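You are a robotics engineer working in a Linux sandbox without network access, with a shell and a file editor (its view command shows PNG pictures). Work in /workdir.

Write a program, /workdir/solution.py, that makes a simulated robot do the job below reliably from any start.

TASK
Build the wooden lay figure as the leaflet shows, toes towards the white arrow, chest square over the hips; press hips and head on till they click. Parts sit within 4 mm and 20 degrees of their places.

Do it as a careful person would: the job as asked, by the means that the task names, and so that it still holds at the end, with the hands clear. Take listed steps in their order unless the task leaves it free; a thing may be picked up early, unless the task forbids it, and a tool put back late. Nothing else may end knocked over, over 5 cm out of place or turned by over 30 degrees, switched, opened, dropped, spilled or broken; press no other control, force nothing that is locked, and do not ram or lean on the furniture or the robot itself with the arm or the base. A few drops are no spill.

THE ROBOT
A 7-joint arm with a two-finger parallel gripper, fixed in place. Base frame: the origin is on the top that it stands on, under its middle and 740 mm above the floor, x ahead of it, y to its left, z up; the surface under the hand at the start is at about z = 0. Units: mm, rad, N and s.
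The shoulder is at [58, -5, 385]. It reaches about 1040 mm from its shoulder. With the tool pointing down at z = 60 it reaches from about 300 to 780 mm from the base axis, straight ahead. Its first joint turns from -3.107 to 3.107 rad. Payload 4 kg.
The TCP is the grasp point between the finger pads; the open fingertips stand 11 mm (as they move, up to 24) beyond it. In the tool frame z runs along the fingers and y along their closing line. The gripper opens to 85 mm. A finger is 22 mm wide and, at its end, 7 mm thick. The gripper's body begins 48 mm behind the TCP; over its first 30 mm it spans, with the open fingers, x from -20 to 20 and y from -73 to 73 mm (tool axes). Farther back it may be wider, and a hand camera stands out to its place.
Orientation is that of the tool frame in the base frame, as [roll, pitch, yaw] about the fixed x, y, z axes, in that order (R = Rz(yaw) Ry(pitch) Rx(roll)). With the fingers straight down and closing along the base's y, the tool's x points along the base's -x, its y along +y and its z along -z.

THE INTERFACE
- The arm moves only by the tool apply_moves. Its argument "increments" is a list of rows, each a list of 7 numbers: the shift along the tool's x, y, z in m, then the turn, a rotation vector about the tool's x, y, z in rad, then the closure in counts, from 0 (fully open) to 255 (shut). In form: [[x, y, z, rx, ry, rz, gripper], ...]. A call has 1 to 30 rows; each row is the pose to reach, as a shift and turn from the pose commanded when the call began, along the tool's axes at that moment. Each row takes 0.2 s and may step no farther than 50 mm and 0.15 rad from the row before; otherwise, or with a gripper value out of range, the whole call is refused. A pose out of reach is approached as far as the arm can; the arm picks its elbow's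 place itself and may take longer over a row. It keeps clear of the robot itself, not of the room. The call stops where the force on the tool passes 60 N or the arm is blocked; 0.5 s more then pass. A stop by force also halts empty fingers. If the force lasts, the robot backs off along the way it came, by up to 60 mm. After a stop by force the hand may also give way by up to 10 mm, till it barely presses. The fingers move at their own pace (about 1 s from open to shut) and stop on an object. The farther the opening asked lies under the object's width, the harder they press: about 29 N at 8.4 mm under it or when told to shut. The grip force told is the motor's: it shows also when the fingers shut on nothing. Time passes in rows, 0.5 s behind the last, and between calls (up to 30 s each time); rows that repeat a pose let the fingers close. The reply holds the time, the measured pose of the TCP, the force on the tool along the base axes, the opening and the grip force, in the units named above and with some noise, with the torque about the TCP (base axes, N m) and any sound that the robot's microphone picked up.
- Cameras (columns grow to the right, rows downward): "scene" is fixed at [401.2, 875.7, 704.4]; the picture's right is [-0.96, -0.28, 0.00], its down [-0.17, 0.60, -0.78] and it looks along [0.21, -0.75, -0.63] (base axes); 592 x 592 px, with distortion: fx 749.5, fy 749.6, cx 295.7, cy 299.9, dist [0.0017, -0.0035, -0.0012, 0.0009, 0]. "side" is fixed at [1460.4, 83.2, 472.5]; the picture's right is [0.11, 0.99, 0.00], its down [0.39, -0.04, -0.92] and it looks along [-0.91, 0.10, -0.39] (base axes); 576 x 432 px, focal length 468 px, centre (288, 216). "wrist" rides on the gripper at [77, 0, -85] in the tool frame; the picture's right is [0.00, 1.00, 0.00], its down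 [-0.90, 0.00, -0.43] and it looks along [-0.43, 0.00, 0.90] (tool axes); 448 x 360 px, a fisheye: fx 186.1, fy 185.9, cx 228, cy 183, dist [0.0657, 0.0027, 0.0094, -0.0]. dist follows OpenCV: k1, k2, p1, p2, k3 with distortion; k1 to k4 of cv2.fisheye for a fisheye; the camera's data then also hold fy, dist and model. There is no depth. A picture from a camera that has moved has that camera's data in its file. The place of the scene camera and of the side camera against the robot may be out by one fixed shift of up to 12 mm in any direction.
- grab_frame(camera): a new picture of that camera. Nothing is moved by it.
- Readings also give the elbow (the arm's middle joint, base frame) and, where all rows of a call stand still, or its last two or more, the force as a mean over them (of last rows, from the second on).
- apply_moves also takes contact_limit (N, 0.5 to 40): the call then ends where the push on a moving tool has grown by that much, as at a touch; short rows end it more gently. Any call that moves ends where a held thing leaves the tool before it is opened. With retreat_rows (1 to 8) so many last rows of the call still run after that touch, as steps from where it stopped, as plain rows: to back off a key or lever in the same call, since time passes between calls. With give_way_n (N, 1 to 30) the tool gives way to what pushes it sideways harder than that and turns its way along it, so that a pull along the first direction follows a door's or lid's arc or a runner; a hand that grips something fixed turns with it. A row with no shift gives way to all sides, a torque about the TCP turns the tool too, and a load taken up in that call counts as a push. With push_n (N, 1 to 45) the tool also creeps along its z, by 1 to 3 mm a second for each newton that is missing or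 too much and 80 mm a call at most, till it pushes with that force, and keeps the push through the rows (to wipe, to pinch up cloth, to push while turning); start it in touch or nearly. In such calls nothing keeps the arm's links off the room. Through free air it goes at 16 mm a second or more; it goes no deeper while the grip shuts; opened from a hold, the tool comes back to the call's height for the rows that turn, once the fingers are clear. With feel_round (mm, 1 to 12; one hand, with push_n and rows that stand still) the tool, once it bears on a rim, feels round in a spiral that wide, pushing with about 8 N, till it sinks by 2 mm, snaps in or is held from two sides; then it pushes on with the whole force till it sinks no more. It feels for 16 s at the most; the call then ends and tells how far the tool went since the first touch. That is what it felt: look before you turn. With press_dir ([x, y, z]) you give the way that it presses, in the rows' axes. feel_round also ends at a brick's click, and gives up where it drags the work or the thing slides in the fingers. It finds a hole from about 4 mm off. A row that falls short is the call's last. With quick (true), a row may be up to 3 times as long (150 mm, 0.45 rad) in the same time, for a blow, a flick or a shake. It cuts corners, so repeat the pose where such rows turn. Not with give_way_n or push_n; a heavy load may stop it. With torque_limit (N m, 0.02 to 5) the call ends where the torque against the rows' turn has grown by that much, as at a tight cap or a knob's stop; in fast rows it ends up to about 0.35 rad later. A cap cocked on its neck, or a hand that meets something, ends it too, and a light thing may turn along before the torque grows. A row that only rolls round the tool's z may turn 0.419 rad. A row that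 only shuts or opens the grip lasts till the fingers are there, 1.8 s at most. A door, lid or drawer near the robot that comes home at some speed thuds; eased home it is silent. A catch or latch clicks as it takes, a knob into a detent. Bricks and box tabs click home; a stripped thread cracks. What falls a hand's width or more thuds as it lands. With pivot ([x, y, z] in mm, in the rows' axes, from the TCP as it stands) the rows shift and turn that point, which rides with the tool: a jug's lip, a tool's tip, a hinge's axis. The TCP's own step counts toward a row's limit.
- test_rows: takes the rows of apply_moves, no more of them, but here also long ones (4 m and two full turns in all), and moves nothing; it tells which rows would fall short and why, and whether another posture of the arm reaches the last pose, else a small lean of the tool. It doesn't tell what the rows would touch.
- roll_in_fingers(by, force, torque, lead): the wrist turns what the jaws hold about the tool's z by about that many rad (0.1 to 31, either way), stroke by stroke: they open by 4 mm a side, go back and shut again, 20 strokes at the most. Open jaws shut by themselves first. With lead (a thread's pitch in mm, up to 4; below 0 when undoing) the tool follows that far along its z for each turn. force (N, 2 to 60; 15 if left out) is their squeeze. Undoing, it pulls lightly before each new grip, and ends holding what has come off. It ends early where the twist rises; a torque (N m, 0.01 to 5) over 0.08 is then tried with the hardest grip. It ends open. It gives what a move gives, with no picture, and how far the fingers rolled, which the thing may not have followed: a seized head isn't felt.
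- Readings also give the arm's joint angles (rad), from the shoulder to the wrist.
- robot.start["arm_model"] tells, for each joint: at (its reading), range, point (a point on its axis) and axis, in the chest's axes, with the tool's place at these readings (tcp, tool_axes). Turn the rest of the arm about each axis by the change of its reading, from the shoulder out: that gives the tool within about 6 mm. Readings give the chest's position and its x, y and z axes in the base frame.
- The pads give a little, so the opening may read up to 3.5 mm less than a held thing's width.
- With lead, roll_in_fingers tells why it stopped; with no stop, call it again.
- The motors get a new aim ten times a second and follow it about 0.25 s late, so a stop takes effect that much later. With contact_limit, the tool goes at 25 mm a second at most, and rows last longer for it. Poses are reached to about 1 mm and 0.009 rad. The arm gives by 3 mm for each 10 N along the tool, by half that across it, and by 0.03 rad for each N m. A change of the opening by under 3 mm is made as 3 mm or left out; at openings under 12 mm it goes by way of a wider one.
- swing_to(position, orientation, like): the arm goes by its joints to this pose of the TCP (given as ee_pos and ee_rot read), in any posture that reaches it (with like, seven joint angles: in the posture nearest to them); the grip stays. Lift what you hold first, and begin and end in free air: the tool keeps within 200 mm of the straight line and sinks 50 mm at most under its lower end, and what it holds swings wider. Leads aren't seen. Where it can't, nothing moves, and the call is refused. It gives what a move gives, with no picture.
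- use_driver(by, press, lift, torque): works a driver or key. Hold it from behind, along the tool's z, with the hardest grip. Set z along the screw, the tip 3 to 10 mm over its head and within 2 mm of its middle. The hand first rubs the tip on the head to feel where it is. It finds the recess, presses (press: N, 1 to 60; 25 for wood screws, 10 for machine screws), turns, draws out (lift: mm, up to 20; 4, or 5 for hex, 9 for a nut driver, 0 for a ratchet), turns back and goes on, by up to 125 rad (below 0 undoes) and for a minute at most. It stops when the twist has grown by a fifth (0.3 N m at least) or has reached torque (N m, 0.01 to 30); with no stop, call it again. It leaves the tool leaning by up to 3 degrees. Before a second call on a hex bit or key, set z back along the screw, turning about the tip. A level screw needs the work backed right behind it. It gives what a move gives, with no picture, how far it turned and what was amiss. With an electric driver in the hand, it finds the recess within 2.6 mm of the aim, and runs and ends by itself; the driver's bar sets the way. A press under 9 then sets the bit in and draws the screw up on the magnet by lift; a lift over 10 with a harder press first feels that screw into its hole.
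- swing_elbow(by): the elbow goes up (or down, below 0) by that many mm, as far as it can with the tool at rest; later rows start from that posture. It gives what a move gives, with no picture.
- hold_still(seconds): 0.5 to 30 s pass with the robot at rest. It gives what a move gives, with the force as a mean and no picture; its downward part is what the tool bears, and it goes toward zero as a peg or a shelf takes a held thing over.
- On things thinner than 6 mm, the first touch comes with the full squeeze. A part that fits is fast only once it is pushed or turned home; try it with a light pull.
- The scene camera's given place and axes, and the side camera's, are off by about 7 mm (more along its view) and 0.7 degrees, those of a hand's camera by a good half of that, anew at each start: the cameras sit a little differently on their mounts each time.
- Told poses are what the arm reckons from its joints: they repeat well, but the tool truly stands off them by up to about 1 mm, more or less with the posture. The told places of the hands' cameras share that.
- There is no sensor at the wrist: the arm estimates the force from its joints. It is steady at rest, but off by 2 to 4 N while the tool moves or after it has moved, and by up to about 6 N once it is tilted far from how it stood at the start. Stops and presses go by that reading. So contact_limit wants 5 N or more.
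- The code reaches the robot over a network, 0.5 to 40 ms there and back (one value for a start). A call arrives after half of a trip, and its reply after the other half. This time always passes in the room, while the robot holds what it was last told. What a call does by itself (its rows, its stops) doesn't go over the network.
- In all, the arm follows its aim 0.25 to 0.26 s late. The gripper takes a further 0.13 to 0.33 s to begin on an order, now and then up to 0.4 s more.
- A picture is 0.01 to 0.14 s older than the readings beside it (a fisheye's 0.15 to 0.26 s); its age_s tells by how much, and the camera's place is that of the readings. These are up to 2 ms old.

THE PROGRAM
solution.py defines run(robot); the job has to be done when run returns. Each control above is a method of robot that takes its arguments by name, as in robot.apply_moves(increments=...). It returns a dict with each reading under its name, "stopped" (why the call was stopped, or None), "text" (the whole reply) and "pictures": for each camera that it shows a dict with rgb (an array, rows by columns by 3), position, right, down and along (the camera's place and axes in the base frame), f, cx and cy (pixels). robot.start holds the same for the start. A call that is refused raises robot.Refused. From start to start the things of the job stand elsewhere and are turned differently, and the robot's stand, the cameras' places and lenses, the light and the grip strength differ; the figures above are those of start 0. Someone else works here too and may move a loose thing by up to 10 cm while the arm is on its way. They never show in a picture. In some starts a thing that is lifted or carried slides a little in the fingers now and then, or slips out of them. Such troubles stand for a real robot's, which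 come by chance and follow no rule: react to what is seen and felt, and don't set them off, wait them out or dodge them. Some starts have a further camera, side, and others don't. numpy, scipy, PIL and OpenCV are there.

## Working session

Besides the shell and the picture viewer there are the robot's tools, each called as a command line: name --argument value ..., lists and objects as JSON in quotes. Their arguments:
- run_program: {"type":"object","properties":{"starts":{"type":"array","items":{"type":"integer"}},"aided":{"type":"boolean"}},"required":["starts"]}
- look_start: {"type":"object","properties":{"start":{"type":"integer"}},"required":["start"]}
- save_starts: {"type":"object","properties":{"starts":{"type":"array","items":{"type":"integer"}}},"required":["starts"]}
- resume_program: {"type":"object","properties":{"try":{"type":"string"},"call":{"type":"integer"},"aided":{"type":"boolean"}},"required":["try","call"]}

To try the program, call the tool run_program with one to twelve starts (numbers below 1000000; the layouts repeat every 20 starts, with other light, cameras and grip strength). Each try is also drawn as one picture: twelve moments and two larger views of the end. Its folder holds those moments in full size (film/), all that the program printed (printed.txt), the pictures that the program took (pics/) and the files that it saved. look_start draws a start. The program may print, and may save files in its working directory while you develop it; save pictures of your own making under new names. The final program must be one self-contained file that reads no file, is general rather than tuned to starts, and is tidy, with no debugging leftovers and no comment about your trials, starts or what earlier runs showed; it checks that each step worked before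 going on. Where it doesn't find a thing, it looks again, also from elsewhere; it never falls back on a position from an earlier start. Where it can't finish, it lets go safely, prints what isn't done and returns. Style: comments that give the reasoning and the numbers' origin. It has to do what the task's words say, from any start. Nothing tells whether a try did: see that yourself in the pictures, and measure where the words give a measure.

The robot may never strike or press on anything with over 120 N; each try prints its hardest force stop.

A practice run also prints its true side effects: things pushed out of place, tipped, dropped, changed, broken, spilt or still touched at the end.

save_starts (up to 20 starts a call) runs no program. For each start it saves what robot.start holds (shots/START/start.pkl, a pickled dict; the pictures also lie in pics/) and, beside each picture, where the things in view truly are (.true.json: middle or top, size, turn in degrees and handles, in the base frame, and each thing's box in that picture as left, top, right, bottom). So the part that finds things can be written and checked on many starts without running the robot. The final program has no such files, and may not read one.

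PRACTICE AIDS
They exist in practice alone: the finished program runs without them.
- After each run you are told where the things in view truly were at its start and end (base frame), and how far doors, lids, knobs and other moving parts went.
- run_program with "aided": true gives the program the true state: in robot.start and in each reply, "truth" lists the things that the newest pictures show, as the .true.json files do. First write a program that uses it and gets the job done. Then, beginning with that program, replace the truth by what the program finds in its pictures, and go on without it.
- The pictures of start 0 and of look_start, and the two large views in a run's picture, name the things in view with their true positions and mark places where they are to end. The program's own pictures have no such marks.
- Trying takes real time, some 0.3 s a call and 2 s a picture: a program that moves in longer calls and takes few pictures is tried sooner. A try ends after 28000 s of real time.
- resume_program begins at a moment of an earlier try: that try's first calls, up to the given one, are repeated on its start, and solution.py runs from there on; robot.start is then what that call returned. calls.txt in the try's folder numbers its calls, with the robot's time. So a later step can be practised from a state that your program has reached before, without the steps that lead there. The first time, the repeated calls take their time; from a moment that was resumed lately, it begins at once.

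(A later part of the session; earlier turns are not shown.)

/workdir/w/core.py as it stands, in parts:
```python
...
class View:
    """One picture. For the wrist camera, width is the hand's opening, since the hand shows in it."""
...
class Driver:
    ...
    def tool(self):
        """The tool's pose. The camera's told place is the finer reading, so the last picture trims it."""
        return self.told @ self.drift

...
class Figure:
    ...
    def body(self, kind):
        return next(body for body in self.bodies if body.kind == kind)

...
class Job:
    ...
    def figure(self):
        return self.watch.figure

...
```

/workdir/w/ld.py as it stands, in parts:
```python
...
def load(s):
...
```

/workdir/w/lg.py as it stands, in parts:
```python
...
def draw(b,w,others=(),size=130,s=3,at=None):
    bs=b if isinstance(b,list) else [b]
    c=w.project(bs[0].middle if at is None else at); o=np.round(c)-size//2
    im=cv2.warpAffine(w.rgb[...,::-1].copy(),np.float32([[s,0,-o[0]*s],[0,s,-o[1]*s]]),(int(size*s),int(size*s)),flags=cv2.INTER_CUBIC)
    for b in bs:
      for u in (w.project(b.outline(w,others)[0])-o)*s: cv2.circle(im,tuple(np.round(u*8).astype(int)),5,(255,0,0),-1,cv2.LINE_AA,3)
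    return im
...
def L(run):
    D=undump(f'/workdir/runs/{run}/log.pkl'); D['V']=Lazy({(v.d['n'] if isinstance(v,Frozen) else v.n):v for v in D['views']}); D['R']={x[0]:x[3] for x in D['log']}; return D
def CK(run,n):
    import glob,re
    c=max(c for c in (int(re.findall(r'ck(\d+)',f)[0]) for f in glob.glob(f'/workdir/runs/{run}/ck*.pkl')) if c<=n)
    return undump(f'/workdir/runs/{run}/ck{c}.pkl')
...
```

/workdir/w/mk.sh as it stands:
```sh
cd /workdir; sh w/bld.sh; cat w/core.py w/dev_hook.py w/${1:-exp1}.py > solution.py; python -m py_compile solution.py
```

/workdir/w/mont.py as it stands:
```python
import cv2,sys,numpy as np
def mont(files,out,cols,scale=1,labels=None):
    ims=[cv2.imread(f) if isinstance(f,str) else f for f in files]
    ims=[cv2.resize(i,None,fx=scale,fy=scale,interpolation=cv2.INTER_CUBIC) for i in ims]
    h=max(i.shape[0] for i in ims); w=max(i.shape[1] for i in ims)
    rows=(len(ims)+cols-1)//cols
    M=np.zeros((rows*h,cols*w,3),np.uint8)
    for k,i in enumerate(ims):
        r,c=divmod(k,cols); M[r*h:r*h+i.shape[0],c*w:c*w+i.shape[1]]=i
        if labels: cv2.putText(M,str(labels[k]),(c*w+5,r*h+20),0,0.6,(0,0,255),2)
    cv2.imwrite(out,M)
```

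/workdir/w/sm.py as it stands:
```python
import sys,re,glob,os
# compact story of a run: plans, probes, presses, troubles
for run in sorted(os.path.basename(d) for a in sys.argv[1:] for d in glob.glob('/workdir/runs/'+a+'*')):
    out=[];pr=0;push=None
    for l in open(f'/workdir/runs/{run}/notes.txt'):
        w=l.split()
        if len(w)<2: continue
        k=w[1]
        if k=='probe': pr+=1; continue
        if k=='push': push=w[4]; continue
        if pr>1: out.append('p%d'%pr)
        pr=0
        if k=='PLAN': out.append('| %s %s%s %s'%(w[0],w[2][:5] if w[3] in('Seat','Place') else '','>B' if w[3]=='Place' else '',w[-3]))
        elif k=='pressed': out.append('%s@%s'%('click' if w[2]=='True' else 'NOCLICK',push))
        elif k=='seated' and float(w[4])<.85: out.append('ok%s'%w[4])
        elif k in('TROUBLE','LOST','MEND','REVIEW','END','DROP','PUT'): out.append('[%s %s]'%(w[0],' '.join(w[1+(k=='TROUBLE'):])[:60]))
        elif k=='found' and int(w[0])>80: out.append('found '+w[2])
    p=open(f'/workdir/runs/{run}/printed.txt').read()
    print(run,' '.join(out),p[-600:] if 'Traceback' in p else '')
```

View /workdir/runs/026_start115/film.png

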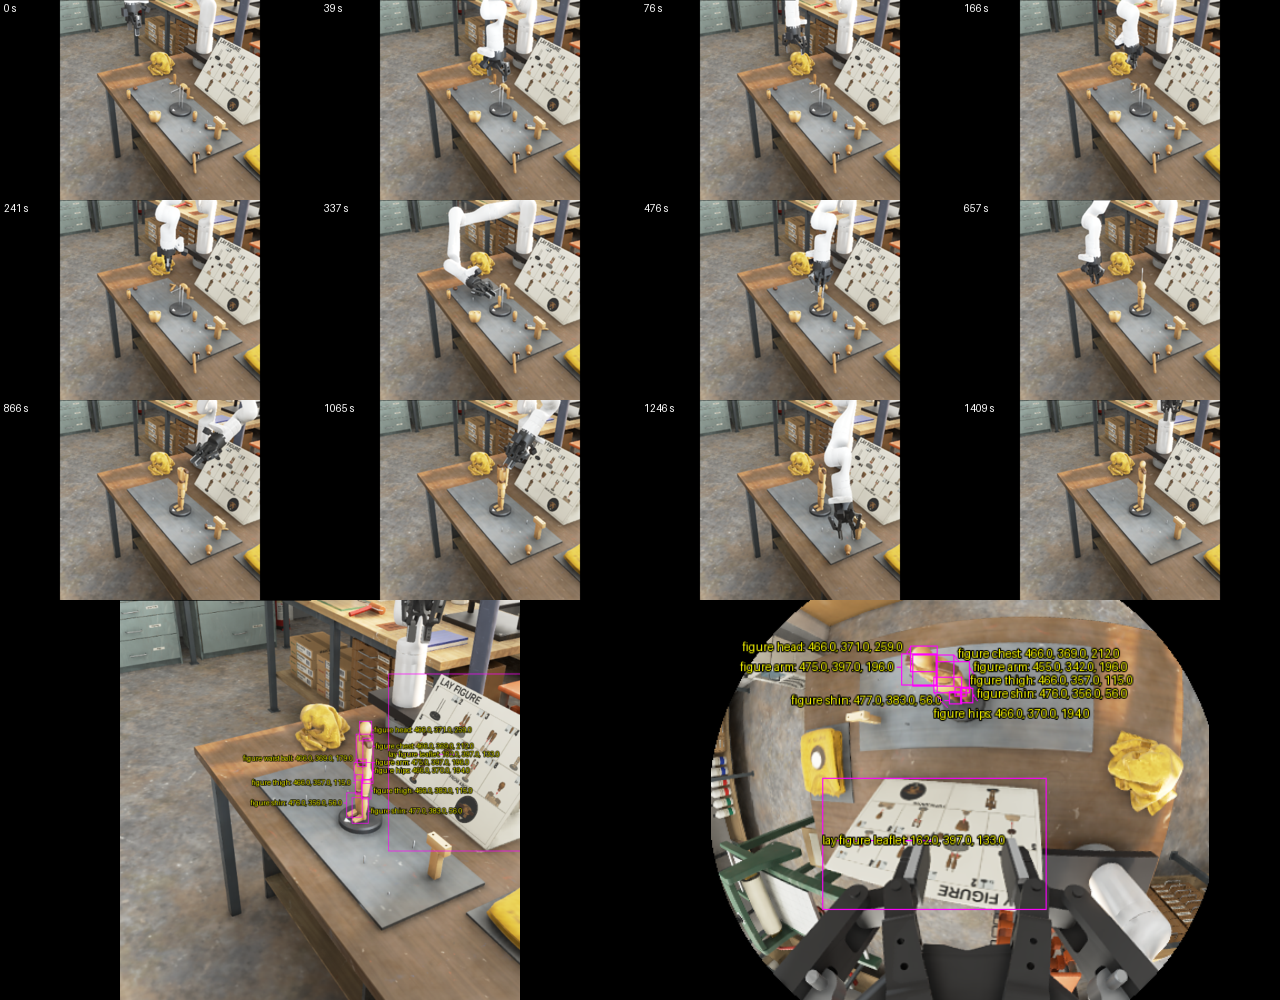

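```bash
cd /workdir; sed -n 1,115p src/l_figure.py; sh w/mk.sh exp1
```

```text
# --------------------------------------------------------------------------
# The figure
# --------------------------------------------------------------------------

PLAY = 0.5  # mm that a part can shift on its rod


class Seat(Place):
    """A place in the figure, given in the frame of the body whose rod or hole makes it.

    twist is how far a part may be turned in it: by as much as moves the far side of what it
    carries by 2 mm, half of what the task allows.
    """

    def __init__(self, figure, kind, carrier, local, depth, drop, twist=np.pi):
        self.figure, self.kind, self.carrier, self.local = figure, kind, carrier, local
        self.depth, self.drop, self.twist = depth, drop, twist
        # An arm's limb hangs beside the chest, so a swing must end with all of it above the chest.
        self.hover = max(depth + HOVER, 15 - SHAPES[kind].hull[:, 2].min())
        self.part, self.mended = None, 0
        self.clicks, self.clicked = kind in ("hips", "head"), False
        self.aside, self.high, self.turned = np.zeros(2), 0.0, 0.0  # how the part sits here

    @property
    def pose(self):
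        return self.figure.body(self.carrier).pose @ self.local

    @property
    def poses(self):
        return self.pose @ np.array(alike(self.kind))

    def sitting(self, high, turned):
        """The pose of a part that sits this high and this far turned. An arm's weight tips it by its pin's play."""
        tipped = turn(Y * 0.035, -11 * Z) if self.kind == "arm" else np.eye(4)
        return self.pose @ shift([*self.aside, high]) @ turn(Z * turned) @ tipped

    def record(self, pose, high):
        """Keep what can be true of a fitted pose: the part can only turn on its rod, and shift by its play."""
        off = inv(self.pose) @ nearest_alike(self.kind, pose, self.pose)
        aside = apply(off, mouth(self.kind) / 2)[:2]
        self.aside, self.high = aside / max(1, np.linalg.norm(aside) / PLAY), high
        self.turned = 0.0 if self.kind == "hips" else rotvec(off)[2]

    def sits_well(self):
        """A round part has nothing to catch on: if it is a little high, the next one bears it down."""
        down = self.high < (4 if self.kind in ROUND else 2.5) or not self.figure.may_hang(self)
        return down and abs(self.turned) < self.twist and self.clicked == self.clicks


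class Figure:
    """The stand, and the seats in the order of the leaflet with what sits in them."""

    def __init__(self, stand):
        self.stand = stand
        legs = [X * x for x in (-LEG_X, LEG_X)]
        # Heights add up the parts' lengths; a depth is what then is left of the rod (or the pin's length).
        self.seats = [Seat(self, *row) for row in (
            *[("shin", "stand", shift(leg + DISC_TOP * Z), 125, 4, 0.18) for leg in legs],
            *[("thigh", "stand", shift(leg + 87 * Z), 63, 4) for leg in legs],
            ("hips", "stand", shift(143 * Z), 7, 0),
            ("ball", "hips", shift(28 * Z), 74, 8),
            ("chest", "hips", shift(44 * Z), 58, 4, 0.06),
            *[("arm", "chest", turn(Z * yaw) @ shift([SHOULDER_X, 0, 50]), 22, 12, 0.13) for yaw in (0, np.pi)],
            ("head", "hips", shift(94 * Z), 8, 0))]

    @property
    def filled(self):
        return [seat for seat in self.seats if seat.part]

    @property
    def bodies(self):
        return [self.stand] + [seat.part for seat in self.filled]

    def body(self, kind):
        return next(body for body in self.bodies if body.kind == kind)

    def vacant(self, kind):
        """The empty seats for a kind of part whose rod or hole is there."""
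        kinds = [body.kind for body in self.bodies]
        return [seat for seat in self.seats if seat.kind == kind and not seat.part and seat.carrier in kinds]

    def arrange(self):
        """Put each seated part where its seat has it; the arms go with the chest."""
        for seat in self.filled:
            seat.part.pose = seat.sitting(seat.high, seat.turned)

    def follow(self, views, others):
        """Fit the figure as a whole to the pictures, since the stand is loose; tells whether it was found."""
        group = Group(self.bodies)
        before, best = group.pose, (0.5, None)
        for reaches, doubt in (((4, 3, 2, 2), (1.5, 0.01)), ((12, 8, 5, 3, 2, 2), (8, 0.1))):
            group.pose = before
            match = fit([group], views, others, reaches, doubt, upright)[0]
            note(" follow", len(views), match, group.seen, *gap6(before, group.pose))
            if group.seen < 60:  # too little of it shows to tell
                best = (1.0, before)
            elif match > best[0]:
                best = (match + 0.05, group.pose)
            if best[0] > 0.85:
                break
        if best[1] is None:
            group.pose = before
            return False
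        # The parts' play on their rods can pass for a turn of 1.5 degrees; only the arrow tells it better.
        like = best[1] if angle(best[1][:3, 1], before[:3, 1]) > 0.026 else before
        alone = Body("stand", axes(like[:3, 1], Z, best[1][:3, 3]))
        fit([alone], views, [other for other in others if other is not self.stand], (3, 2, 2), (1.0, 0.02), upright)
        group.pose = axes(alone.pose[:3, 1], Z, best[1][:3, 3])
        return True

    def may_hang(self, seat):
        """Whether a part could sit too high. It can't once it, or a part over it on the rods, has clicked."""
        return seat.kind == "arm" or not any(other.clicked for other in self.seats[self.seats.index(seat):])

    def examine(self, seat, views, others, highest=0.0):
```

run_program --starts '[115,114,117]' --aided true

```text
start 115: the program ran to its end; ended at 1040 s after 746 calls; force stops 0; side effects: none; picture: runs/027_start115/film.png
truly, at the start (base frame, mm): figure shin middle [363.0, 128.0, 40.0], turned 71.0 degrees; figure thigh middle [645.0, 141.0, 28.0], turned -83.0 degrees; figure shin middle [362.0, 302.0, 40.0], turned -127.0 degrees; figure thigh middle [455.0, 477.0, 37.0], turned 118.0 degrees; figure waist ball middle [579.0, 79.0, 17.0], turned -115.0 degrees; figure chest middle [617.0, 385.0, 34.0], turned -26.0 degrees; figure arm middle [601.0, 699.0, 14.0], turned -32.0 degrees; figure arm middle [397.0, 568.0, 15.0], turned 56.0 degrees; figure hips middle [371.0, 198.0, 14.0], turned 97.0 degrees; figure head middle [520.0, 671.0, 21.0], turned 3.0 degrees; yellow t-shirt middle [314.0, -101.0, 32.0], its own corners (two of the hem, then the upper outer ends) [[300.0, -16.0, 2.0], [318.0, -93.0, 1.0], [216.0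, -149.0, 1.0], [388.0, -44.0, 1.0]], the middle of its top edge [287.0, -191.0, 2.0], 21% lying open
truly, at the end (base frame, mm): figure shin middle [476.0, 383.0, 56.0], turned 91.0 degrees; figure thigh middle [465.0, 357.0, 115.0], turned 154.0 degrees; figure shin middle [476.0, 357.0, 56.0], turned 89.0 degrees; figure thigh middle [466.0, 382.0, 115.0], turned -2.0 degrees; figure waist ball middle [465.0, 370.0, 179.0], turned -84.0 degrees; figure chest middle [465.0, 370.0, 212.0], turned -92.0 degrees; figure arm middle [464.0, 341.0, 196.0], turned -93.0 degrees; figure arm middle [467.0, 399.0, 196.0], turned 87.0 degrees; figure hips middle [465.0, 370.0, 194.0], turned 90.0 degrees; figure head middle [465.0, 369.0, 259.0], turned -92.0 degrees; lay figure leaflet middle [162.0, 397.0, 133.0], turned 88.0 degrees; figure stand middle [465.0, 370.0, 80.0], turned 90.0 degrees; lay figure board middle [485.0, 370.0, 55.0], turned 90.0 degrees
truly, parts that move: brown mailer right outer wall turns from 90 (shut) to 0 (open) degrees: -0 at the start, -0 to -0 on the way, -0 at the end; brown mailer right inner wall turns from 90 (shut) to 0 (open) degrees: -0 at the start, -0 to -0 on the way, -0 at the end
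Setback: a swing ended early (the held thing left the tool; the commanded pose is now the measured one).
Setback: the arm slipped out of the fingers.
The figure is built.
1257 1168

start 114: the program ran to its end; ended at 1127 s after 824 calls; force stops 0; side effects: none; picture: runs/027_start114/film.png
truly, at the start (base frame, mm): figure shin middle [385.0, 80.0, 40.0], turned 63.0 degrees; figure thigh middle [412.0, 155.0, 37.0], turned -102.0 degrees; figure shin middle [390.0, 419.0, 40.0], turned 61.0 degrees; figure thigh middle [326.0, 383.0, 37.0], turned -137.0 degrees; figure waist ball middle [400.0, 17.0, 17.0], turned -99.0 degrees; figure chest middle [542.0, 231.0, 34.0], turned -21.0 degrees; figure arm middle [299.0, 493.0, 15.0], turned 5.0 degrees; figure arm middle [366.0, 475.0, 15.0], turned 72.0 degrees; figure hips middle [528.0, 114.0, 19.0], turned 7.0 degrees; figure head middle [474.0, 662.0, 12.0], turned -3.0 degrees; yellow t-shirt middle [264.0, -151.0, 32.0], its own corners (two of the hem, then the upper outer ends) [[250.0, -66.0, 2.0], [268.0, -143.0, 1.0], [166.0, -199.0, 1.0], [338.0, -94.0, 1.0]], the middle of its top edge [237.0, -241.0, 2.0], 21% lying open
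truly, at the end (base frame, mm): figure shin middle [425.0, 334.0, 56.0], turned 99.0 degrees; figure thigh middle [415.0, 333.0, 115.0], turned 47.0 degrees; figure shin middle [426.0, 307.0, 56.0], turned 91.0 degrees; figure thigh middle [415.0, 307.0, 115.0], turned 100.0 degrees; figure waist ball middle [415.0, 320.0, 179.0], turned -26.0 degrees; figure chest middle [415.0, 320.0, 212.0], turned -90.0 degrees; figure arm middle [416.0, 349.0, 196.0], turned 86.0 degrees; figure arm middle [415.0, 290.0, 196.0], turned -91.0 degrees; figure hips middle [415.0, 320.0, 194.0], turned -89.0 degrees; figure head middle [414.0, 321.0, 260.0], turned -90.0 degrees; figure stand middle [415.0, 320.0, 80.0], turned 90.0 degrees; lay figure leaflet middle [141.0, 376.0, 133.0], turned 92.0 degrees; lay figure board middle [435.0, 320.0, 55.0], turned 90.0 degrees
Setback: there is no clear way for the arm.
Setback: a swing ended early (the held thing left the tool; the commanded pose is now the measured one).
Setback: the arm slipped out of the fingers.
Setback: the arm does not lie as was thought.
Setback: the arm does not lie as was thought.
The figure is built.
1381 1250

start 117: the program ran to its end; ended at 1441 s after 1010 calls; force stops 0; side effects: none; picture: runs/027_start117/film.png
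truly, at the start (base frame, mm): figure shin middle [679.0, 69.0, 9.0], turned 2.0 degrees; figure thigh middle [434.0, -102.0, 28.0], turned -100.0 degrees; figure shin middle [588.0, 393.0, 40.0], turned 86.0 degrees; figure thigh middle [356.0, 267.0, 37.0], turned 81.0 degrees; figure waist ball middle [482.0, -28.0, 17.0], turned 174.0 degrees; figure chest middle [600.0, 224.0, 34.0], turned -104.0 degrees; figure arm middle [580.0, 444.0, 15.0], turned -121.0 degrees; figure arm middle [622.0, 507.0, 15.0], turned -164.0 degrees; figure hips middle [636.0, 23.0, 15.0], turned 52.0 degrees; figure head middle [496.0, 581.0, 21.0], turned 27.0 degrees; lay figure leaflet middle [169.0, 387.0, 133.0], turned 92.0 degrees; figure stand middle [465.0, 270.0, 80.0], turned 90.0 degrees; lay figure board middle [485.0, 270.0, 55.0], turned 90.0 degrees
truly, at the end (base frame, mm): figure shin middle [475.0, 285.0, 56.0], turned 104.0 degrees; figure thigh middle [465.0, 283.0, 115.0], turned -11.0 degrees; figure shin middle [475.0, 257.0, 56.0], turned 91.0 degrees; figure thigh middle [466.0, 257.0, 115.0], turned -170.0 degrees; figure waist ball middle [466.0, 270.0, 179.0], turned 144.0 degrees; figure chest middle [465.0, 270.0, 212.0], turned -92.0 degrees; figure arm middle [466.0, 299.0, 196.0], turned 92.0 degrees; figure arm middle [464.0, 240.0, 196.0], turned -92.0 degrees; figure hips middle [465.0, 270.0, 194.0], turned -92.0 degrees; figure head middle [465.0, 270.0, 260.0], turned -75.0 degrees; figure stand middle [465.0, 270.0, 80.0], turned 90.0 degrees; lay figure board middle [485.0, 270.0, 55.0], turned 90.0 degrees
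truly, parts that move: brown mailer front wall turns from 90 (shut) to 0 (open) degrees: 0 at the start, 0 to 0 on the way, 0 at the end
Setback: the fingers did not get hold of the arm.
Setback: something has been moved.
Setback: a swing ended early (the held thing left the tool; the commanded pose is now the measured one).
Setback: the arm slipped out of the fingers.
Setback: the arm slipped out of the fingers.
Setback: the arm does not lie as was thought.
Setback: a swing ended early (the held thing left the tool; the commanded pose is now the measured one).
Setback: the arm slipped out of the fingers.
Setback: there is no way to take the shin again.
Setback: there is no way to take the shin again.
Setback: there is no way to take the shin again.
Not done: shin not home.
1779 1603
```

```bash
cd /workdir; export OMP_NUM_THREADS=1 OPENBLAS_NUM_THREADS=1; python w/sm.py 027; grep -E "exam shin|MEND|PLAN|seated" runs/027_start117/notes.txt | cut -c1-120 | head -60; echo; grep -B12 -A3 "no clear way" runs/027_start114/notes.txt | cut -c1-150
```

```text
027_start114 | 62 shin L22,22 | 115 shin L30,30 | 166 thigh L0,0 | 216 thigh L0,0 ok0.84 | 266 hips L60,37 click@8.1 | 325 ball L2,0 | 374 chest L0,0 | 426 arm L59,30 | 490 arm>B L1,1 | 520 arm L58,30 [544 there is no clear way for the arm] [546 PUT arm Seat 2.2] [548 a swing ended early (the held thing left the tool; the comma] [550 LOST arm] [550 the arm slipped out of the fingers] found arm | 566 arm>B L31,1 [584 the arm does not lie as was thought] | 584 arm>B L2,2 | 620 arm>B L28,1 [634 the arm does not lie as was thought] | 634 arm L14,74 [689 MEND chest 0.0 3.56 False] | 689  L0,0 | 720 head L22,53 click@5.7 ok0.84 [822 REVIEW 6] [822 END] 
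027_start115 | 62 shin L29,29 | 114 shin L22,22 | 168 thigh L0,0 | 219 thigh L0,0 | 270 hips L40,52 click@7.1 | 325 ball L1,0 | 378 chest L7,7 | 430 arm L34,52 | 481 arm L9,7 | 529 arm>B L6,6 | 560 arm L21,67 [586 a swing ended early (the held thing left the tool; the comma] [588 LOST arm] [588 the arm slipped out of the fingers] found arm | 603 arm L28,60 | 653 head L27,52 click@0.9 [743 REVIEW 5] [743 END] 
027_start117 | 62 shin L5,82 ok0.82 | 114 shin L31,29 | 166 thigh L0,0 | 219 thigh L0,0 ok0.79 | 268 hips>B L0,6 | 297 hips L61,37 p11 click@6.8 | 403 ball L0,14 | 451 chest L0,0 | 501 arm>B L9,6 [521 the fingers did not get hold of the arm] | 521 arm L13,75 [527 LOST arm] [527 something has been moved] found arm | 540 arm>B L2,1 [565 a swing ended early (the held thing left the tool; the comma] [567 LOST arm] [567 the arm slipped out of the fingers] found arm | 581 arm>B L5,1 | 611 arm L58,30 [636 LOST arm] [636 the arm slipped out of the fingers] found arm | 649 arm>B L9,1 | 676 arm L58,30 | 730 arm>B L30,37 [744 the arm does not lie as was thought] | 744 arm>B L28,30 [767 a swing ended early (the held thing left the tool; the comma] [769 LOST arm] [769 the arm slipped out of the fingers] found arm | 783 arm L9,7 | 830 arm>B L5,8 | 859 arm L58,30 | 911 head L6,67 click@7.6 [1009 REVIEW 5] [1009 MEND shin 0.0 15.4 False] [1009 there is no way to take the shin again] [1009 MEND shin 0.0 15.4 False] [1009 there is no way to take the shin again] [1009 MEND shin 0.0 15.4 False] [1009 there is no way to take the shin again] [1009 END] 
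62 PLAN shin Seat c2.1(0.5 1.6) L5,82 d0 o30-18
114   exam shin 3 1 0.82 189.0 [0.47 0.16] 0.0 -2.56
114  seated shin 3 0.82 189.0
114 PLAN shin Seat c0.4(0.1 0.3) L31,29 d0 o30-18
166   exam shin 3 1 0.9 163.0 [-0.1   0.38] 0.0 0.98
166  seated shin 3 0.9 163.0
166 PLAN thigh Seat c0.0(0.0 0.0) L0,0 d0 o34-22
219  seated thigh 3 0.88 139.0
219 PLAN thigh Seat c0.0(0.0 0.0) L0,0 d0 o34-22
268  seated thigh 3 0.79 117.0
268 PLAN hips Place c2.2(0.0 0.1) L0,6 d0 o64-52
297 PLAN hips Seat c2.1(1.7 0.4) L61,37 d0 o64-52
403  seated hips 3 0.89 160.0
403 PLAN ball Seat c1.0(0.7 0.3) L0,14 d2 o39-27
451  seated ball 3 0.99 92.0
451 PLAN chest Seat c0.0(0.0 0.0) L0,0 d0 o47-35
501  seated chest 3 0.99 217.0
501 PLAN arm Place c6.3(2.8 0.1) L9,6 d0 o21-13
521 PLAN arm Seat c5.6(2.7 2.9) L13,75 d10 o40-28
540 PLAN arm Place c5.6(1.5 0.3) L2,1 d0 o24-12
581 PLAN arm Place c5.8(1.1 0.5) L5,1 d0 o40-28
611 PLAN arm Seat c3.8(2.3 1.4) L58,30 d12 o40-28
649 PLAN arm Place c7.1(2.6 0.2) L9,1 d0 o21-13
676 PLAN arm Seat c4.6(2.9 1.7) L58,30 d12 o40-28
730  seated arm 3 0.93 291.0
730 PLAN arm Place c6.7(3.2 0.3) L30,37 d0 o45-33
744 PLAN arm Place c6.4(2.4 0.5) L28,30 d0 o45-33
783 PLAN arm Seat c1.7(1.2 0.4) L9,7 d2 o26-14
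830  seated arm 3 0.87 182.0
830 PLAN arm Place c5.6(1.9 0.2) L5,8 d0 o40-28
859 PLAN arm Seat c3.5(2.1 1.4) L58,30 d12 o40-28
911  seated arm 3 0.93 290.0
911 PLAN head Seat c1.9(1.4 0.5) L6,67 d0 o40-28
981  seated head 3 0.94 101.0
1009   exam shin 5 1 0.89 185.0 [0.01 0.5 ] 0.0 1.74
1009   exam shin 5 10 0.92 192.0 [0.49 0.09] 0.0 15.57
1009   exam shin 5 1 0.89 187.0 [0.06 0.5 ] 0.0 2.02
1009   exam shin 5 1 0.92 192.0 [0.49 0.09] 0.0 15.4
1009 MEND shin 0.0 15.4 False
1009 MEND shin 0.0 15.4 False
1009 MEND shin 0.0 15.4 False

490 PLAN arm Place c4.6(0.7 0.2) L1,1 d0 o40-28
505 take arm 3 0.97 [-0.33  0.32 -0.08] [-0.51  0.23  0.02]
507  at None [0.34 0.51 0.09] [-0.02  0.18 -0.09]
509  width 29.2 28.4 29.0 [0.34 0.51 0.39] [-0.13  0.21 -0.1 ]
512  hold 0.97 202.0 [ 0.05 -0.92 -0.06] [ 0.01  0.52 -4.88] 29.2
517  hold 0.96 201.0 [ 0.06 -0.17 -0.14] [ 0.94 -0.21 -0.04] 29.2
518  parked None [-0.14  0.15  0.77] [0.22 0.01 0.2 ]
520 PLAN arm Seat c3.7(1.9 1.8) L58,30 d12 o40-28
537 take arm 3 0.99 [-0.48 -0.43  0.08] [-0.17 -1.23  1.09]
539  at None [-0.02  0.32 -0.47] [0.02 0.02 0.13]
541  width 28.4 28.4 26.9 [ 0.08  0.02 -0.17] [ 0.14 -0.07 -0.02]
544  hold 0.98 121.0 [ 0.61 -0.36 -0.12] [ 1.95 -0.2  -1.21] 28.0
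544 TROUBLE there is no clear way for the arm 
546  hold 0.98 120.0 [ 0.02 -0.   -0.04] [-0.   -0.05  0.02] 28.0
546 PUT arm Seat 2.2
548 TROUBLE a swing ended early (the held thing left the tool; the commanded pose is now the measured one) 
```

```bash
cd /workdir/w; export OMP_NUM_THREADS=1 OPENBLAS_NUM_THREADS=1; cat > tr.py <<'E'
from lg import *
def track(D,name):
    """truth of parts with this name near the stand, whenever it changes"""
    last=None
    for n,_,_,r in D['log']:
        t=[(np.round(x['centre']).astype(int).tolist(),int(x['yaw'])) for x in r.get('truth',[]) if name in x['name']]
        if t and t!=last: print(n,t); last=t
if __name__=='__main__':
    D=L(sys.argv[1]); track(D,sys.argv[2])
E
python tr.py 027_start117 shin | awk '$1>160' | head -40; python tr.py 027_start114 chest | awk '$1>400' | head -30; python tr.py 027_start114 shin | awk '$1>160' | head -30
```

```text
401 [([470, 290, 310], -90)]
402 [([469, 290, 309], -90)]
404 [([360, 350, 310], -90)]
405 [([360, 350, 309], -90)]
407 [([415, 320, 309], -90)]
410 [([415, 319, 279], -90)]
411 [([415, 320, 279], -90)]
413 [([415, 320, 271], -89)]
414 [([415, 320, 261], -89)]
415 [([414, 320, 212], -89)]
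416 [([414, 319, 212], -89)]
479 [([414, 320, 212], -87)]
480 [([415, 319, 212], -87)]
677 [([415, 320, 212], -86)]
678 [([415, 319, 212], -86)]
679 [([415, 320, 212], -86)]
707 [([415, 320, 212], -85)]
709 [([415, 319, 212], -90)]
761 [([415, 320, 212], -90)]
774 [([416, 320, 212], -90)]
776 [([415, 320, 212], -90)]
310 [([425, 334, 56], 99), ([425, 307, 56], 91)]
766 [([425, 334, 56], 99), ([426, 307, 56], 91)]
```

```bash
cd /workdir/w; export OMP_NUM_THREADS=1 OPENBLAS_NUM_THREADS=1; python tr.py 027_start117 shin | tail -32; echo; python tr.py 027_start114 shin | tail -14; awk '$1>60 && $1<170' ../runs/027_start117/notes.txt | cut -c1-140
```

```text
81 [([679, 69, 50], 3), ([588, 393, 40], 86)]
82 [([679, 69, 49], 3), ([588, 393, 40], 86)]
84 [([679, 69, 256], 87), ([588, 393, 40], 86)]
85 [([596, 151, 134], 113), ([588, 393, 40], 86)]
86 [([531, 245, 157], 111), ([588, 393, 40], 86)]
87 [([475, 284, 261], 106), ([588, 393, 40], 86)]
88 [([476, 284, 221], 106), ([588, 393, 40], 86)]
89 [([475, 220, 199], 106), ([588, 393, 40], 86)]
90 [([475, 220, 200], 106), ([588, 393, 40], 86)]
92 [([474, 251, 196], 106), ([588, 393, 40], 86)]
93 [([475, 250, 196], 106), ([588, 393, 40], 86)]
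95 [([474, 284, 222], 106), ([588, 393, 40], 86)]
96 [([474, 283, 222], 106), ([588, 393, 40], 86)]
98 [([474, 285, 192], 105), ([588, 393, 40], 86)]
101 [([474, 285, 185], 105), ([588, 393, 40], 86)]
102 [([475, 285, 174], 105), ([588, 393, 40], 86)]
103 [([475, 286, 57], 105), ([588, 393, 40], 86)]
104 [([475, 285, 56], 104), ([588, 393, 40], 86)]
135 [([475, 285, 56], 104), ([589, 393, 40], 86)]
136 [([475, 285, 56], 104), ([588, 393, 40], 86)]
137 [([475, 285, 56], 104), ([589, 394, 80], 86)]
138 [([475, 285, 56], 104), ([589, 393, 80], 86)]
140 [([475, 285, 56], 104), ([476, 257, 222], 90)]
141 [([475, 285, 56], 104), ([420, 232, 207], 90)]
142 [([475, 285, 56], 104), ([421, 232, 207], 90)]
144 [([475, 285, 56], 104), ([531, 231, 207], 90)]
147 [([475, 285, 56], 104), ([476, 257, 222], 90)]
150 [([475, 285, 56], 104), ([475, 257, 193], 90)]
153 [([475, 285, 56], 104), ([475, 257, 186], 90)]
154 [([475, 285, 56], 104), ([475, 258, 175], 91)]
155 [([475, 285, 56], 104), ([475, 258, 59], 91)]
156 [([475, 285, 56], 104), ([475, 257, 56], 91)]

139 [([386, 81, 140], 63), ([426, 307, 56], 91)]
140 [([425, 334, 221], 95), ([426, 307, 56], 91)]
141 [([481, 359, 206], 95), ([426, 307, 56], 91)]
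144 [([370, 307, 235], 95), ([426, 307, 56], 91)]
145 [([371, 307, 235], 95), ([426, 307, 56], 91)]
147 [([426, 333, 220], 95), ([426, 307, 56], 91)]
148 [([425, 333, 220], 95), ([426, 307, 56], 91)]
150 [([425, 333, 191], 94), ([426, 307, 56], 91)]
153 [([426, 334, 184], 94), ([426, 307, 56], 91)]
154 [([426, 334, 173], 94), ([426, 307, 56], 91)]
155 [([425, 334, 59], 95), ([426, 307, 56], 91)]
156 [([425, 334, 56], 99), ([426, 307, 56], 91)]
310 [([425, 334, 56], 99), ([425, 307, 56], 91)]
766 [([425, 334, 56], 99), ([426, 307, 56], 91)]
62 settle [0.94 0.85]
62 found chest 0.94 [600.77 224.29  34.21] [ 0.01 -0.01  1.  ]
62 found hips 1.0 [637.14  24.03  15.01] [ 0.01 -0.97 -0.25]
62 found shin 0.95 [680.4   70.13  10.22] [-1.    0.02  0.04]
62 found shin 0.92 [588.83 393.65  40.69] [ 0.02 -0.    1.  ]
62 found thigh 0.97 [ 434.64 -100.93   29.62] [-0.01  0.01  1.  ]
62 found thigh 0.9 [356.2  267.32  37.29] [-0.01  0.    1.  ]
62 found head 0.98 [495.77 581.87  21.71] [0.   0.96 0.28]
62 found arm 0.95 [621.93 506.54  15.32] [0.12 0.99 0.01]
62 found arm 0.95 [580.73 444.17  15.22] [0.12 0.99 0.03]
62 found ball 0.97 [482.51 -27.71  17.49] [0.   0.26 0.97]
62 PLAN shin Seat c2.1(0.5 1.6) L5,82 d0 o30-18
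76 take shin 3 0.95 [-0.07 -0.06 -0.44] [-1.04  0.7  -0.64]
78  at None [-0.81 -0.36 -0.2 ] [ 0.15  0.21 -0.03]
80  width 17.8 18.2 36.9 [ 0.09  0.34 -0.2 ] [-0.25 -0.09 -0.1 ]
83  hold 0.95 57.0 [-0.81  0.41 -0.12] [ 0.12  0.45 -0.13] 17.8
97  hold 0.94 51.0 [-0.68  0.76 -0.84] [ 0.17 -0.36 -0.66] 17.8
97  follow 3 0.6 10.0 [ 0.82 -0.04 -0.  ] [ 0.    0.01 -0.02]
100  hold 0.98 52.0 [-0.  -0.  -0.1] [ 0.02 -0.12 -0.  ] 17.8
100  follow 4 0.7 18.0 [ 0.78 -0.26 -0.12] [ 0.   -0.    0.04]
102  probe [-0.2  0.   0. ] False [ 0.13  0.2  -8.08] [2.5, 1.8, -1.1]
103  down None [-0.1   0.4  -0.08] [2.1, 1.8, -0.5] 
114  follow 3 0.77 373.0 [ 0.5  -0.72  0.28] [ 0.01 -0.02  0.1 ]
114  follow 3 0.77 373.0 [ 0.5  -0.77  0.31] [ 0.01 -0.02  0.15]
114   exam shin 3 1 0.82 189.0 [0.47 0.16] 0.0 -2.56
114  seated shin 3 0.82 189.0
114 PLAN shin Seat c0.4(0.1 0.3) L31,29 d0 o30-18
132 take shin 3 0.92 [ 0.2  -0.42 -0.42] [-0.57  0.08  0.94]
134  at None [-0.25 -0.3  -0.17] [-0.   -0.04 -0.01]
136  width 17.8 18.2 32.6 [-0.35 -0.2  -0.17] [-0.   -0.04 -0.01]
139  hold 0.96 42.0 [0.52 0.15 0.26] [0.05 0.67 0.15] 17.8
149  hold 0.95 42.0 [0.25 0.37 0.14] [-0.37  0.22  0.03] 17.8
149  follow 3 0.85 347.0 [-0.16  0.88  1.43] [-0.01  0.   -0.01]
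152  hold 0.92 42.0 [-0.06  0.19 -0.04] [-0.18 -0.08 -0.01] 17.5
152  follow 4 0.85 453.0 [-0.01 -0.02  0.47] [-0.01  0.    0.  ]
154  probe [-0.2  0.   0. ] False [-0.34  0.56 -8.07] [-0.2, -0.6, 2.9]
155  down None [ 0.   -0.3   0.03] [-0.1, -0.4, 0.1] 
166  follow 3 0.89 791.0 [-0.22 -0.32 -0.67] [-0.01  0.   -0.4 ]
166   exam shin 3 1 0.9 163.0 [-0.1   0.38] 0.0 0.98
166  seated shin 3 0.9 163.0
166 PLAN thigh Seat c0.0(0.0 0.0) L0,0 d0 o34-22
```

```bash
cd /workdir/w; export OMP_NUM_THREADS=1 OPENBLAS_NUM_THREADS=1; cat ../runs/026_start115/pics/$(ls ../runs/026_start115/pics | grep wrist.json | tail -1) | head -c 700; echo; awk '{printf "%s:%s ", $1, substr($4,1,1)} END{print ""}' ../runs/026_start115/calls.txt | tr ' ' '\n' | awk -F: '$1>430{printf "%s", ($1%20==0? "\n"$1" ":"") $2}'; echo; cat mont.py
```

```text
{"position": [518.2, 379.4, 366.3], "right": [0.4713, -0.8765, -0.0985], "down": [-0.7165, -0.4457, 0.5367], "along": [-0.5143, -0.1824, -0.838], "f": 186.1, "cx": 228.0, "cy": 183.0, "fy": 185.9, "dist": [0.0657, 0.0027, 0.0094, -0.0], "model": "fisheye", "age_s": 0.218}
aahahgsss
440 ahgahgahgahgaaaaaahg
460 ahgahgasssssshgsahga
480 hgahgaaahahgsahgahga
500 hgahgaaaaaahgahgahga
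520 sssshgsahgahgahgaaah
540 ahgssssahgahgahgahga
560 aaaaahgahgahgassahga
580 hgahgaaahahgsssahgah
600 gahgahgaaaaaaaaahgah
620 gahgasshgsahgahgahga
640 aaaashgsahgahgahgaaa
660 hahgsssssahgahgahgah
680 gaaaaaaaaaaaaaaaaaaa
700 aaaaaaaaaaaaaaaaaaaa
720 aaaaaaaaaaaaaaaaaaaa
740 aaaaaaaaaaaaaaaaaaaa
760 aaaaaaaaaaaaaaaaaaaa
780 aahgsssshgaaaashgsah
800 gahgahgaaahahgsssahg
820 ahgahgahgaaaaaaaaaaa
840 aaaaaaahgahgahgassss
860 shgsahgahgahgaaahahg
880 ssahgahgahgahgaaaaaa
900 aaaaaaaaaahgahgahgss
920 ssshgsshgssssshgsssh
940 gsshgshgasssssahgahg
960 ahgss
import cv2,sys,numpy as np
def mont(files,out,cols,scale=1,labels=None):
    ims=[cv2.imread(f) if isinstance(f,str) else f for f in files]
    ims=[cv2.resize(i,None,fx=scale,fy=scale,interpolation=cv2.INTER_CUBIC) for i in ims]
    h=max(i.shape[0] for i in ims); w=max(i.shape[1] for i in ims)
    rows=(len(ims)+cols-1)//cols
    M=np.zeros((rows*h,cols*w,3),np.uint8)
    for k,i in enumerate(ims):
        r,c=divmod(k,cols); M[r*h:r*h+i.shape[0],c*w:c*w+i.shape[1]]=i
        if labels: cv2.putText(M,str(labels[k]),(c*w+5,r*h+20),0,0.6,(0,0,255),2)
    cv2.imwrite(out,M)
```

```bash
cd /workdir/w; export OMP_NUM_THREADS=1 OPENBLAS_NUM_THREADS=1; cat > pv.py <<'E'
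from lg import *
import json,glob
def pics(run,mounting,width=35):
    V={}
    for f in glob.glob(f'/workdir/runs/{run}/pics/*_wrist.json'):
        n=int(os.path.basename(f).split('_')[0])
        V[n]=(f,)
    class Z(dict):
        def get1(s,n,width=width):
            f=V[n][0]; p=json.load(open(f)); p['rgb']=cv2.imread(f[:-4]+'png')[...,::-1]
            v=View(p,mounting,width); v.n=n; return v
    z=Z(V); return z
E
python - <<'E'
from pv import *
job=CK('027_start115',2000); m=job.driver.mountings['wrist']
P=pics('026_start115',m)
ns=sorted(n for n in P if n>=660); print(ns)
ims=[];lab=[]
for n in [676,679,783,820,823,826,829,842,845,848,851,887,890,893,896,915,918,925]:
    n=min(ns,key=lambda k:abs(k-n))
    v=P.get1(n); ch=job.figure.body('chest')
    ims.append(draw([ch],v,size=120,s=2,at=ch.middle+20*Z)); lab.append(n)
mont(ims,'/tmp/a.png',6,1,lab)
E
```

```text
[666, 669, 672, 677, 681, 684, 687, 696, 700, 703, 706, 713, 721, 724, 728, 731, 835, 842, 849, 853, 856, 859, 866, 872, 876, 879, 882, 902, 905, 908, 916, 920, 923, 927, 934, 939, 942, 945, 948, 966, 969, 972, 979, 984, 991, 996, 1000, 1003, 1013, 1016, 1019]
```

View /tmp/a.png

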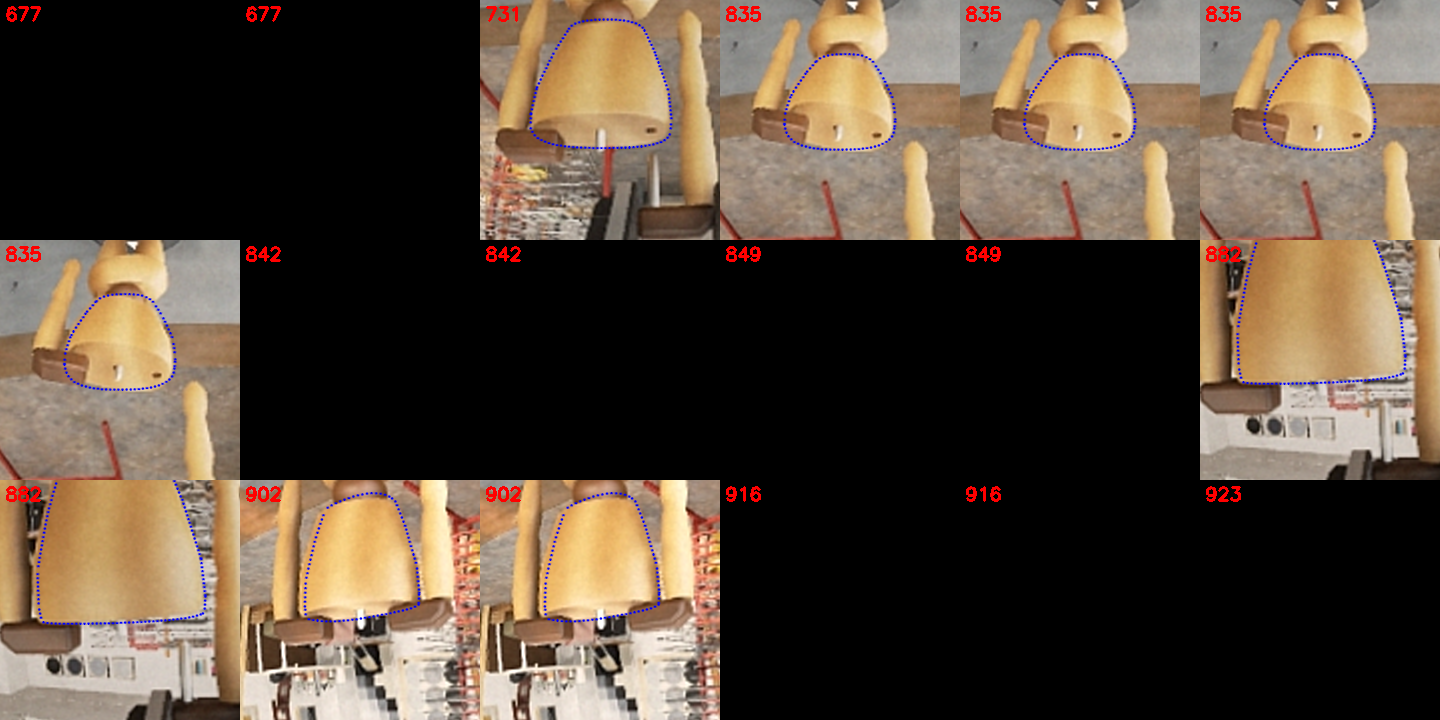

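```bash
cd /workdir/w; export OMP_NUM_THREADS=1 OPENBLAS_NUM_THREADS=1; python - <<'E'
from pv import *
job=CK('027_start115',2000); m=job.driver.mountings['wrist']
P=pics('026_start115',m)
ims=[];lab=[]
for n in [721,724,728,731,872,876,879,882,902,905,908,945]:
    v=P.get1(n); ch=job.figure.body('chest')
    ims.append(draw([ch],v,size=150,s=2.4,at=ch.middle+30*Z)); lab.append(n)
    print(n, v.tool[:3,3].round(1), v.tool[:3,2].round(2), v.tool[:3,1].round(2))
mont(ims,'/tmp/a.png',4,1,lab)
E
sed -n 826,850p ../runs/026_start115/calls.txt | tr '\n' ';'
```

```text
721 [420.9 452.  344.2] [ 0.6   0.03 -0.8 ] [-0.04  1.   -0.  ]
724 [473.5 344.2 380.1] [ 0.61  0.03 -0.8 ] [-0.04  1.   -0.  ]
728 [447.4 397.7 362.2] [ 0.61  0.03 -0.79] [-0.04  1.    0.  ]
731 [446.1 398.2 287.6] [ 0.63  0.04 -0.77] [-0.01  1.    0.04]
872 [437.6 453.7 327.7] [ 0.97  0.01 -0.26] [-0.01  1.   -0.  ]
876 [380.3 345.2 343.4] [ 0.97  0.01 -0.26] [-0.01  1.   -0.  ]
879 [445.7 399.7 356.6] [ 0.97  0.01 -0.26] [-0.01  1.   -0.  ]
882 [453.8 402.1 281.1] [ 0.94 -0.24 -0.26] [0.26 0.96 0.05]
902 [432.2 463.1 332.2] [ 0.93 -0.25 -0.25] [0.28 0.96 0.05]
905 [394.7 360.6 267.1] [ 0.93 -0.25 -0.25] [0.28 0.96 0.05]
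908 [409.9 413.8 270.6] [ 0.93 -0.26 -0.26] [0.28 0.96 0.05]
945 [465.3 350.9 320.8] [ 0.03  0.8  -0.61] [-1.    0.03 -0.  ]
826 1189.9 s apply_moves;827 1190.9 s hold_still;828 1190.9 s grab_frame;829 1192.2 s apply_moves;830 1194.5 s apply_moves;831 1195.2 s apply_moves;832 1196.0 s apply_moves;833 1198.2 s apply_moves;834 1199.0 s apply_moves;835 1199.8 s apply_moves;836 1201.9 s apply_moves;837 1202.7 s apply_moves;838 1203.4 s apply_moves;839 1205.6 s apply_moves;840 1206.4 s apply_moves;841 1207.1 s apply_moves;842 1209.9 s apply_moves;843 1210.6 s apply_moves;844 1212.2 s apply_moves;845 1213.7 s apply_moves;846 1214.9 s apply_moves;847 1215.9 s hold_still;848 1216.0 s grab_frame;849 1217.5 s apply_moves;850 1218.6 s hold_still;
```

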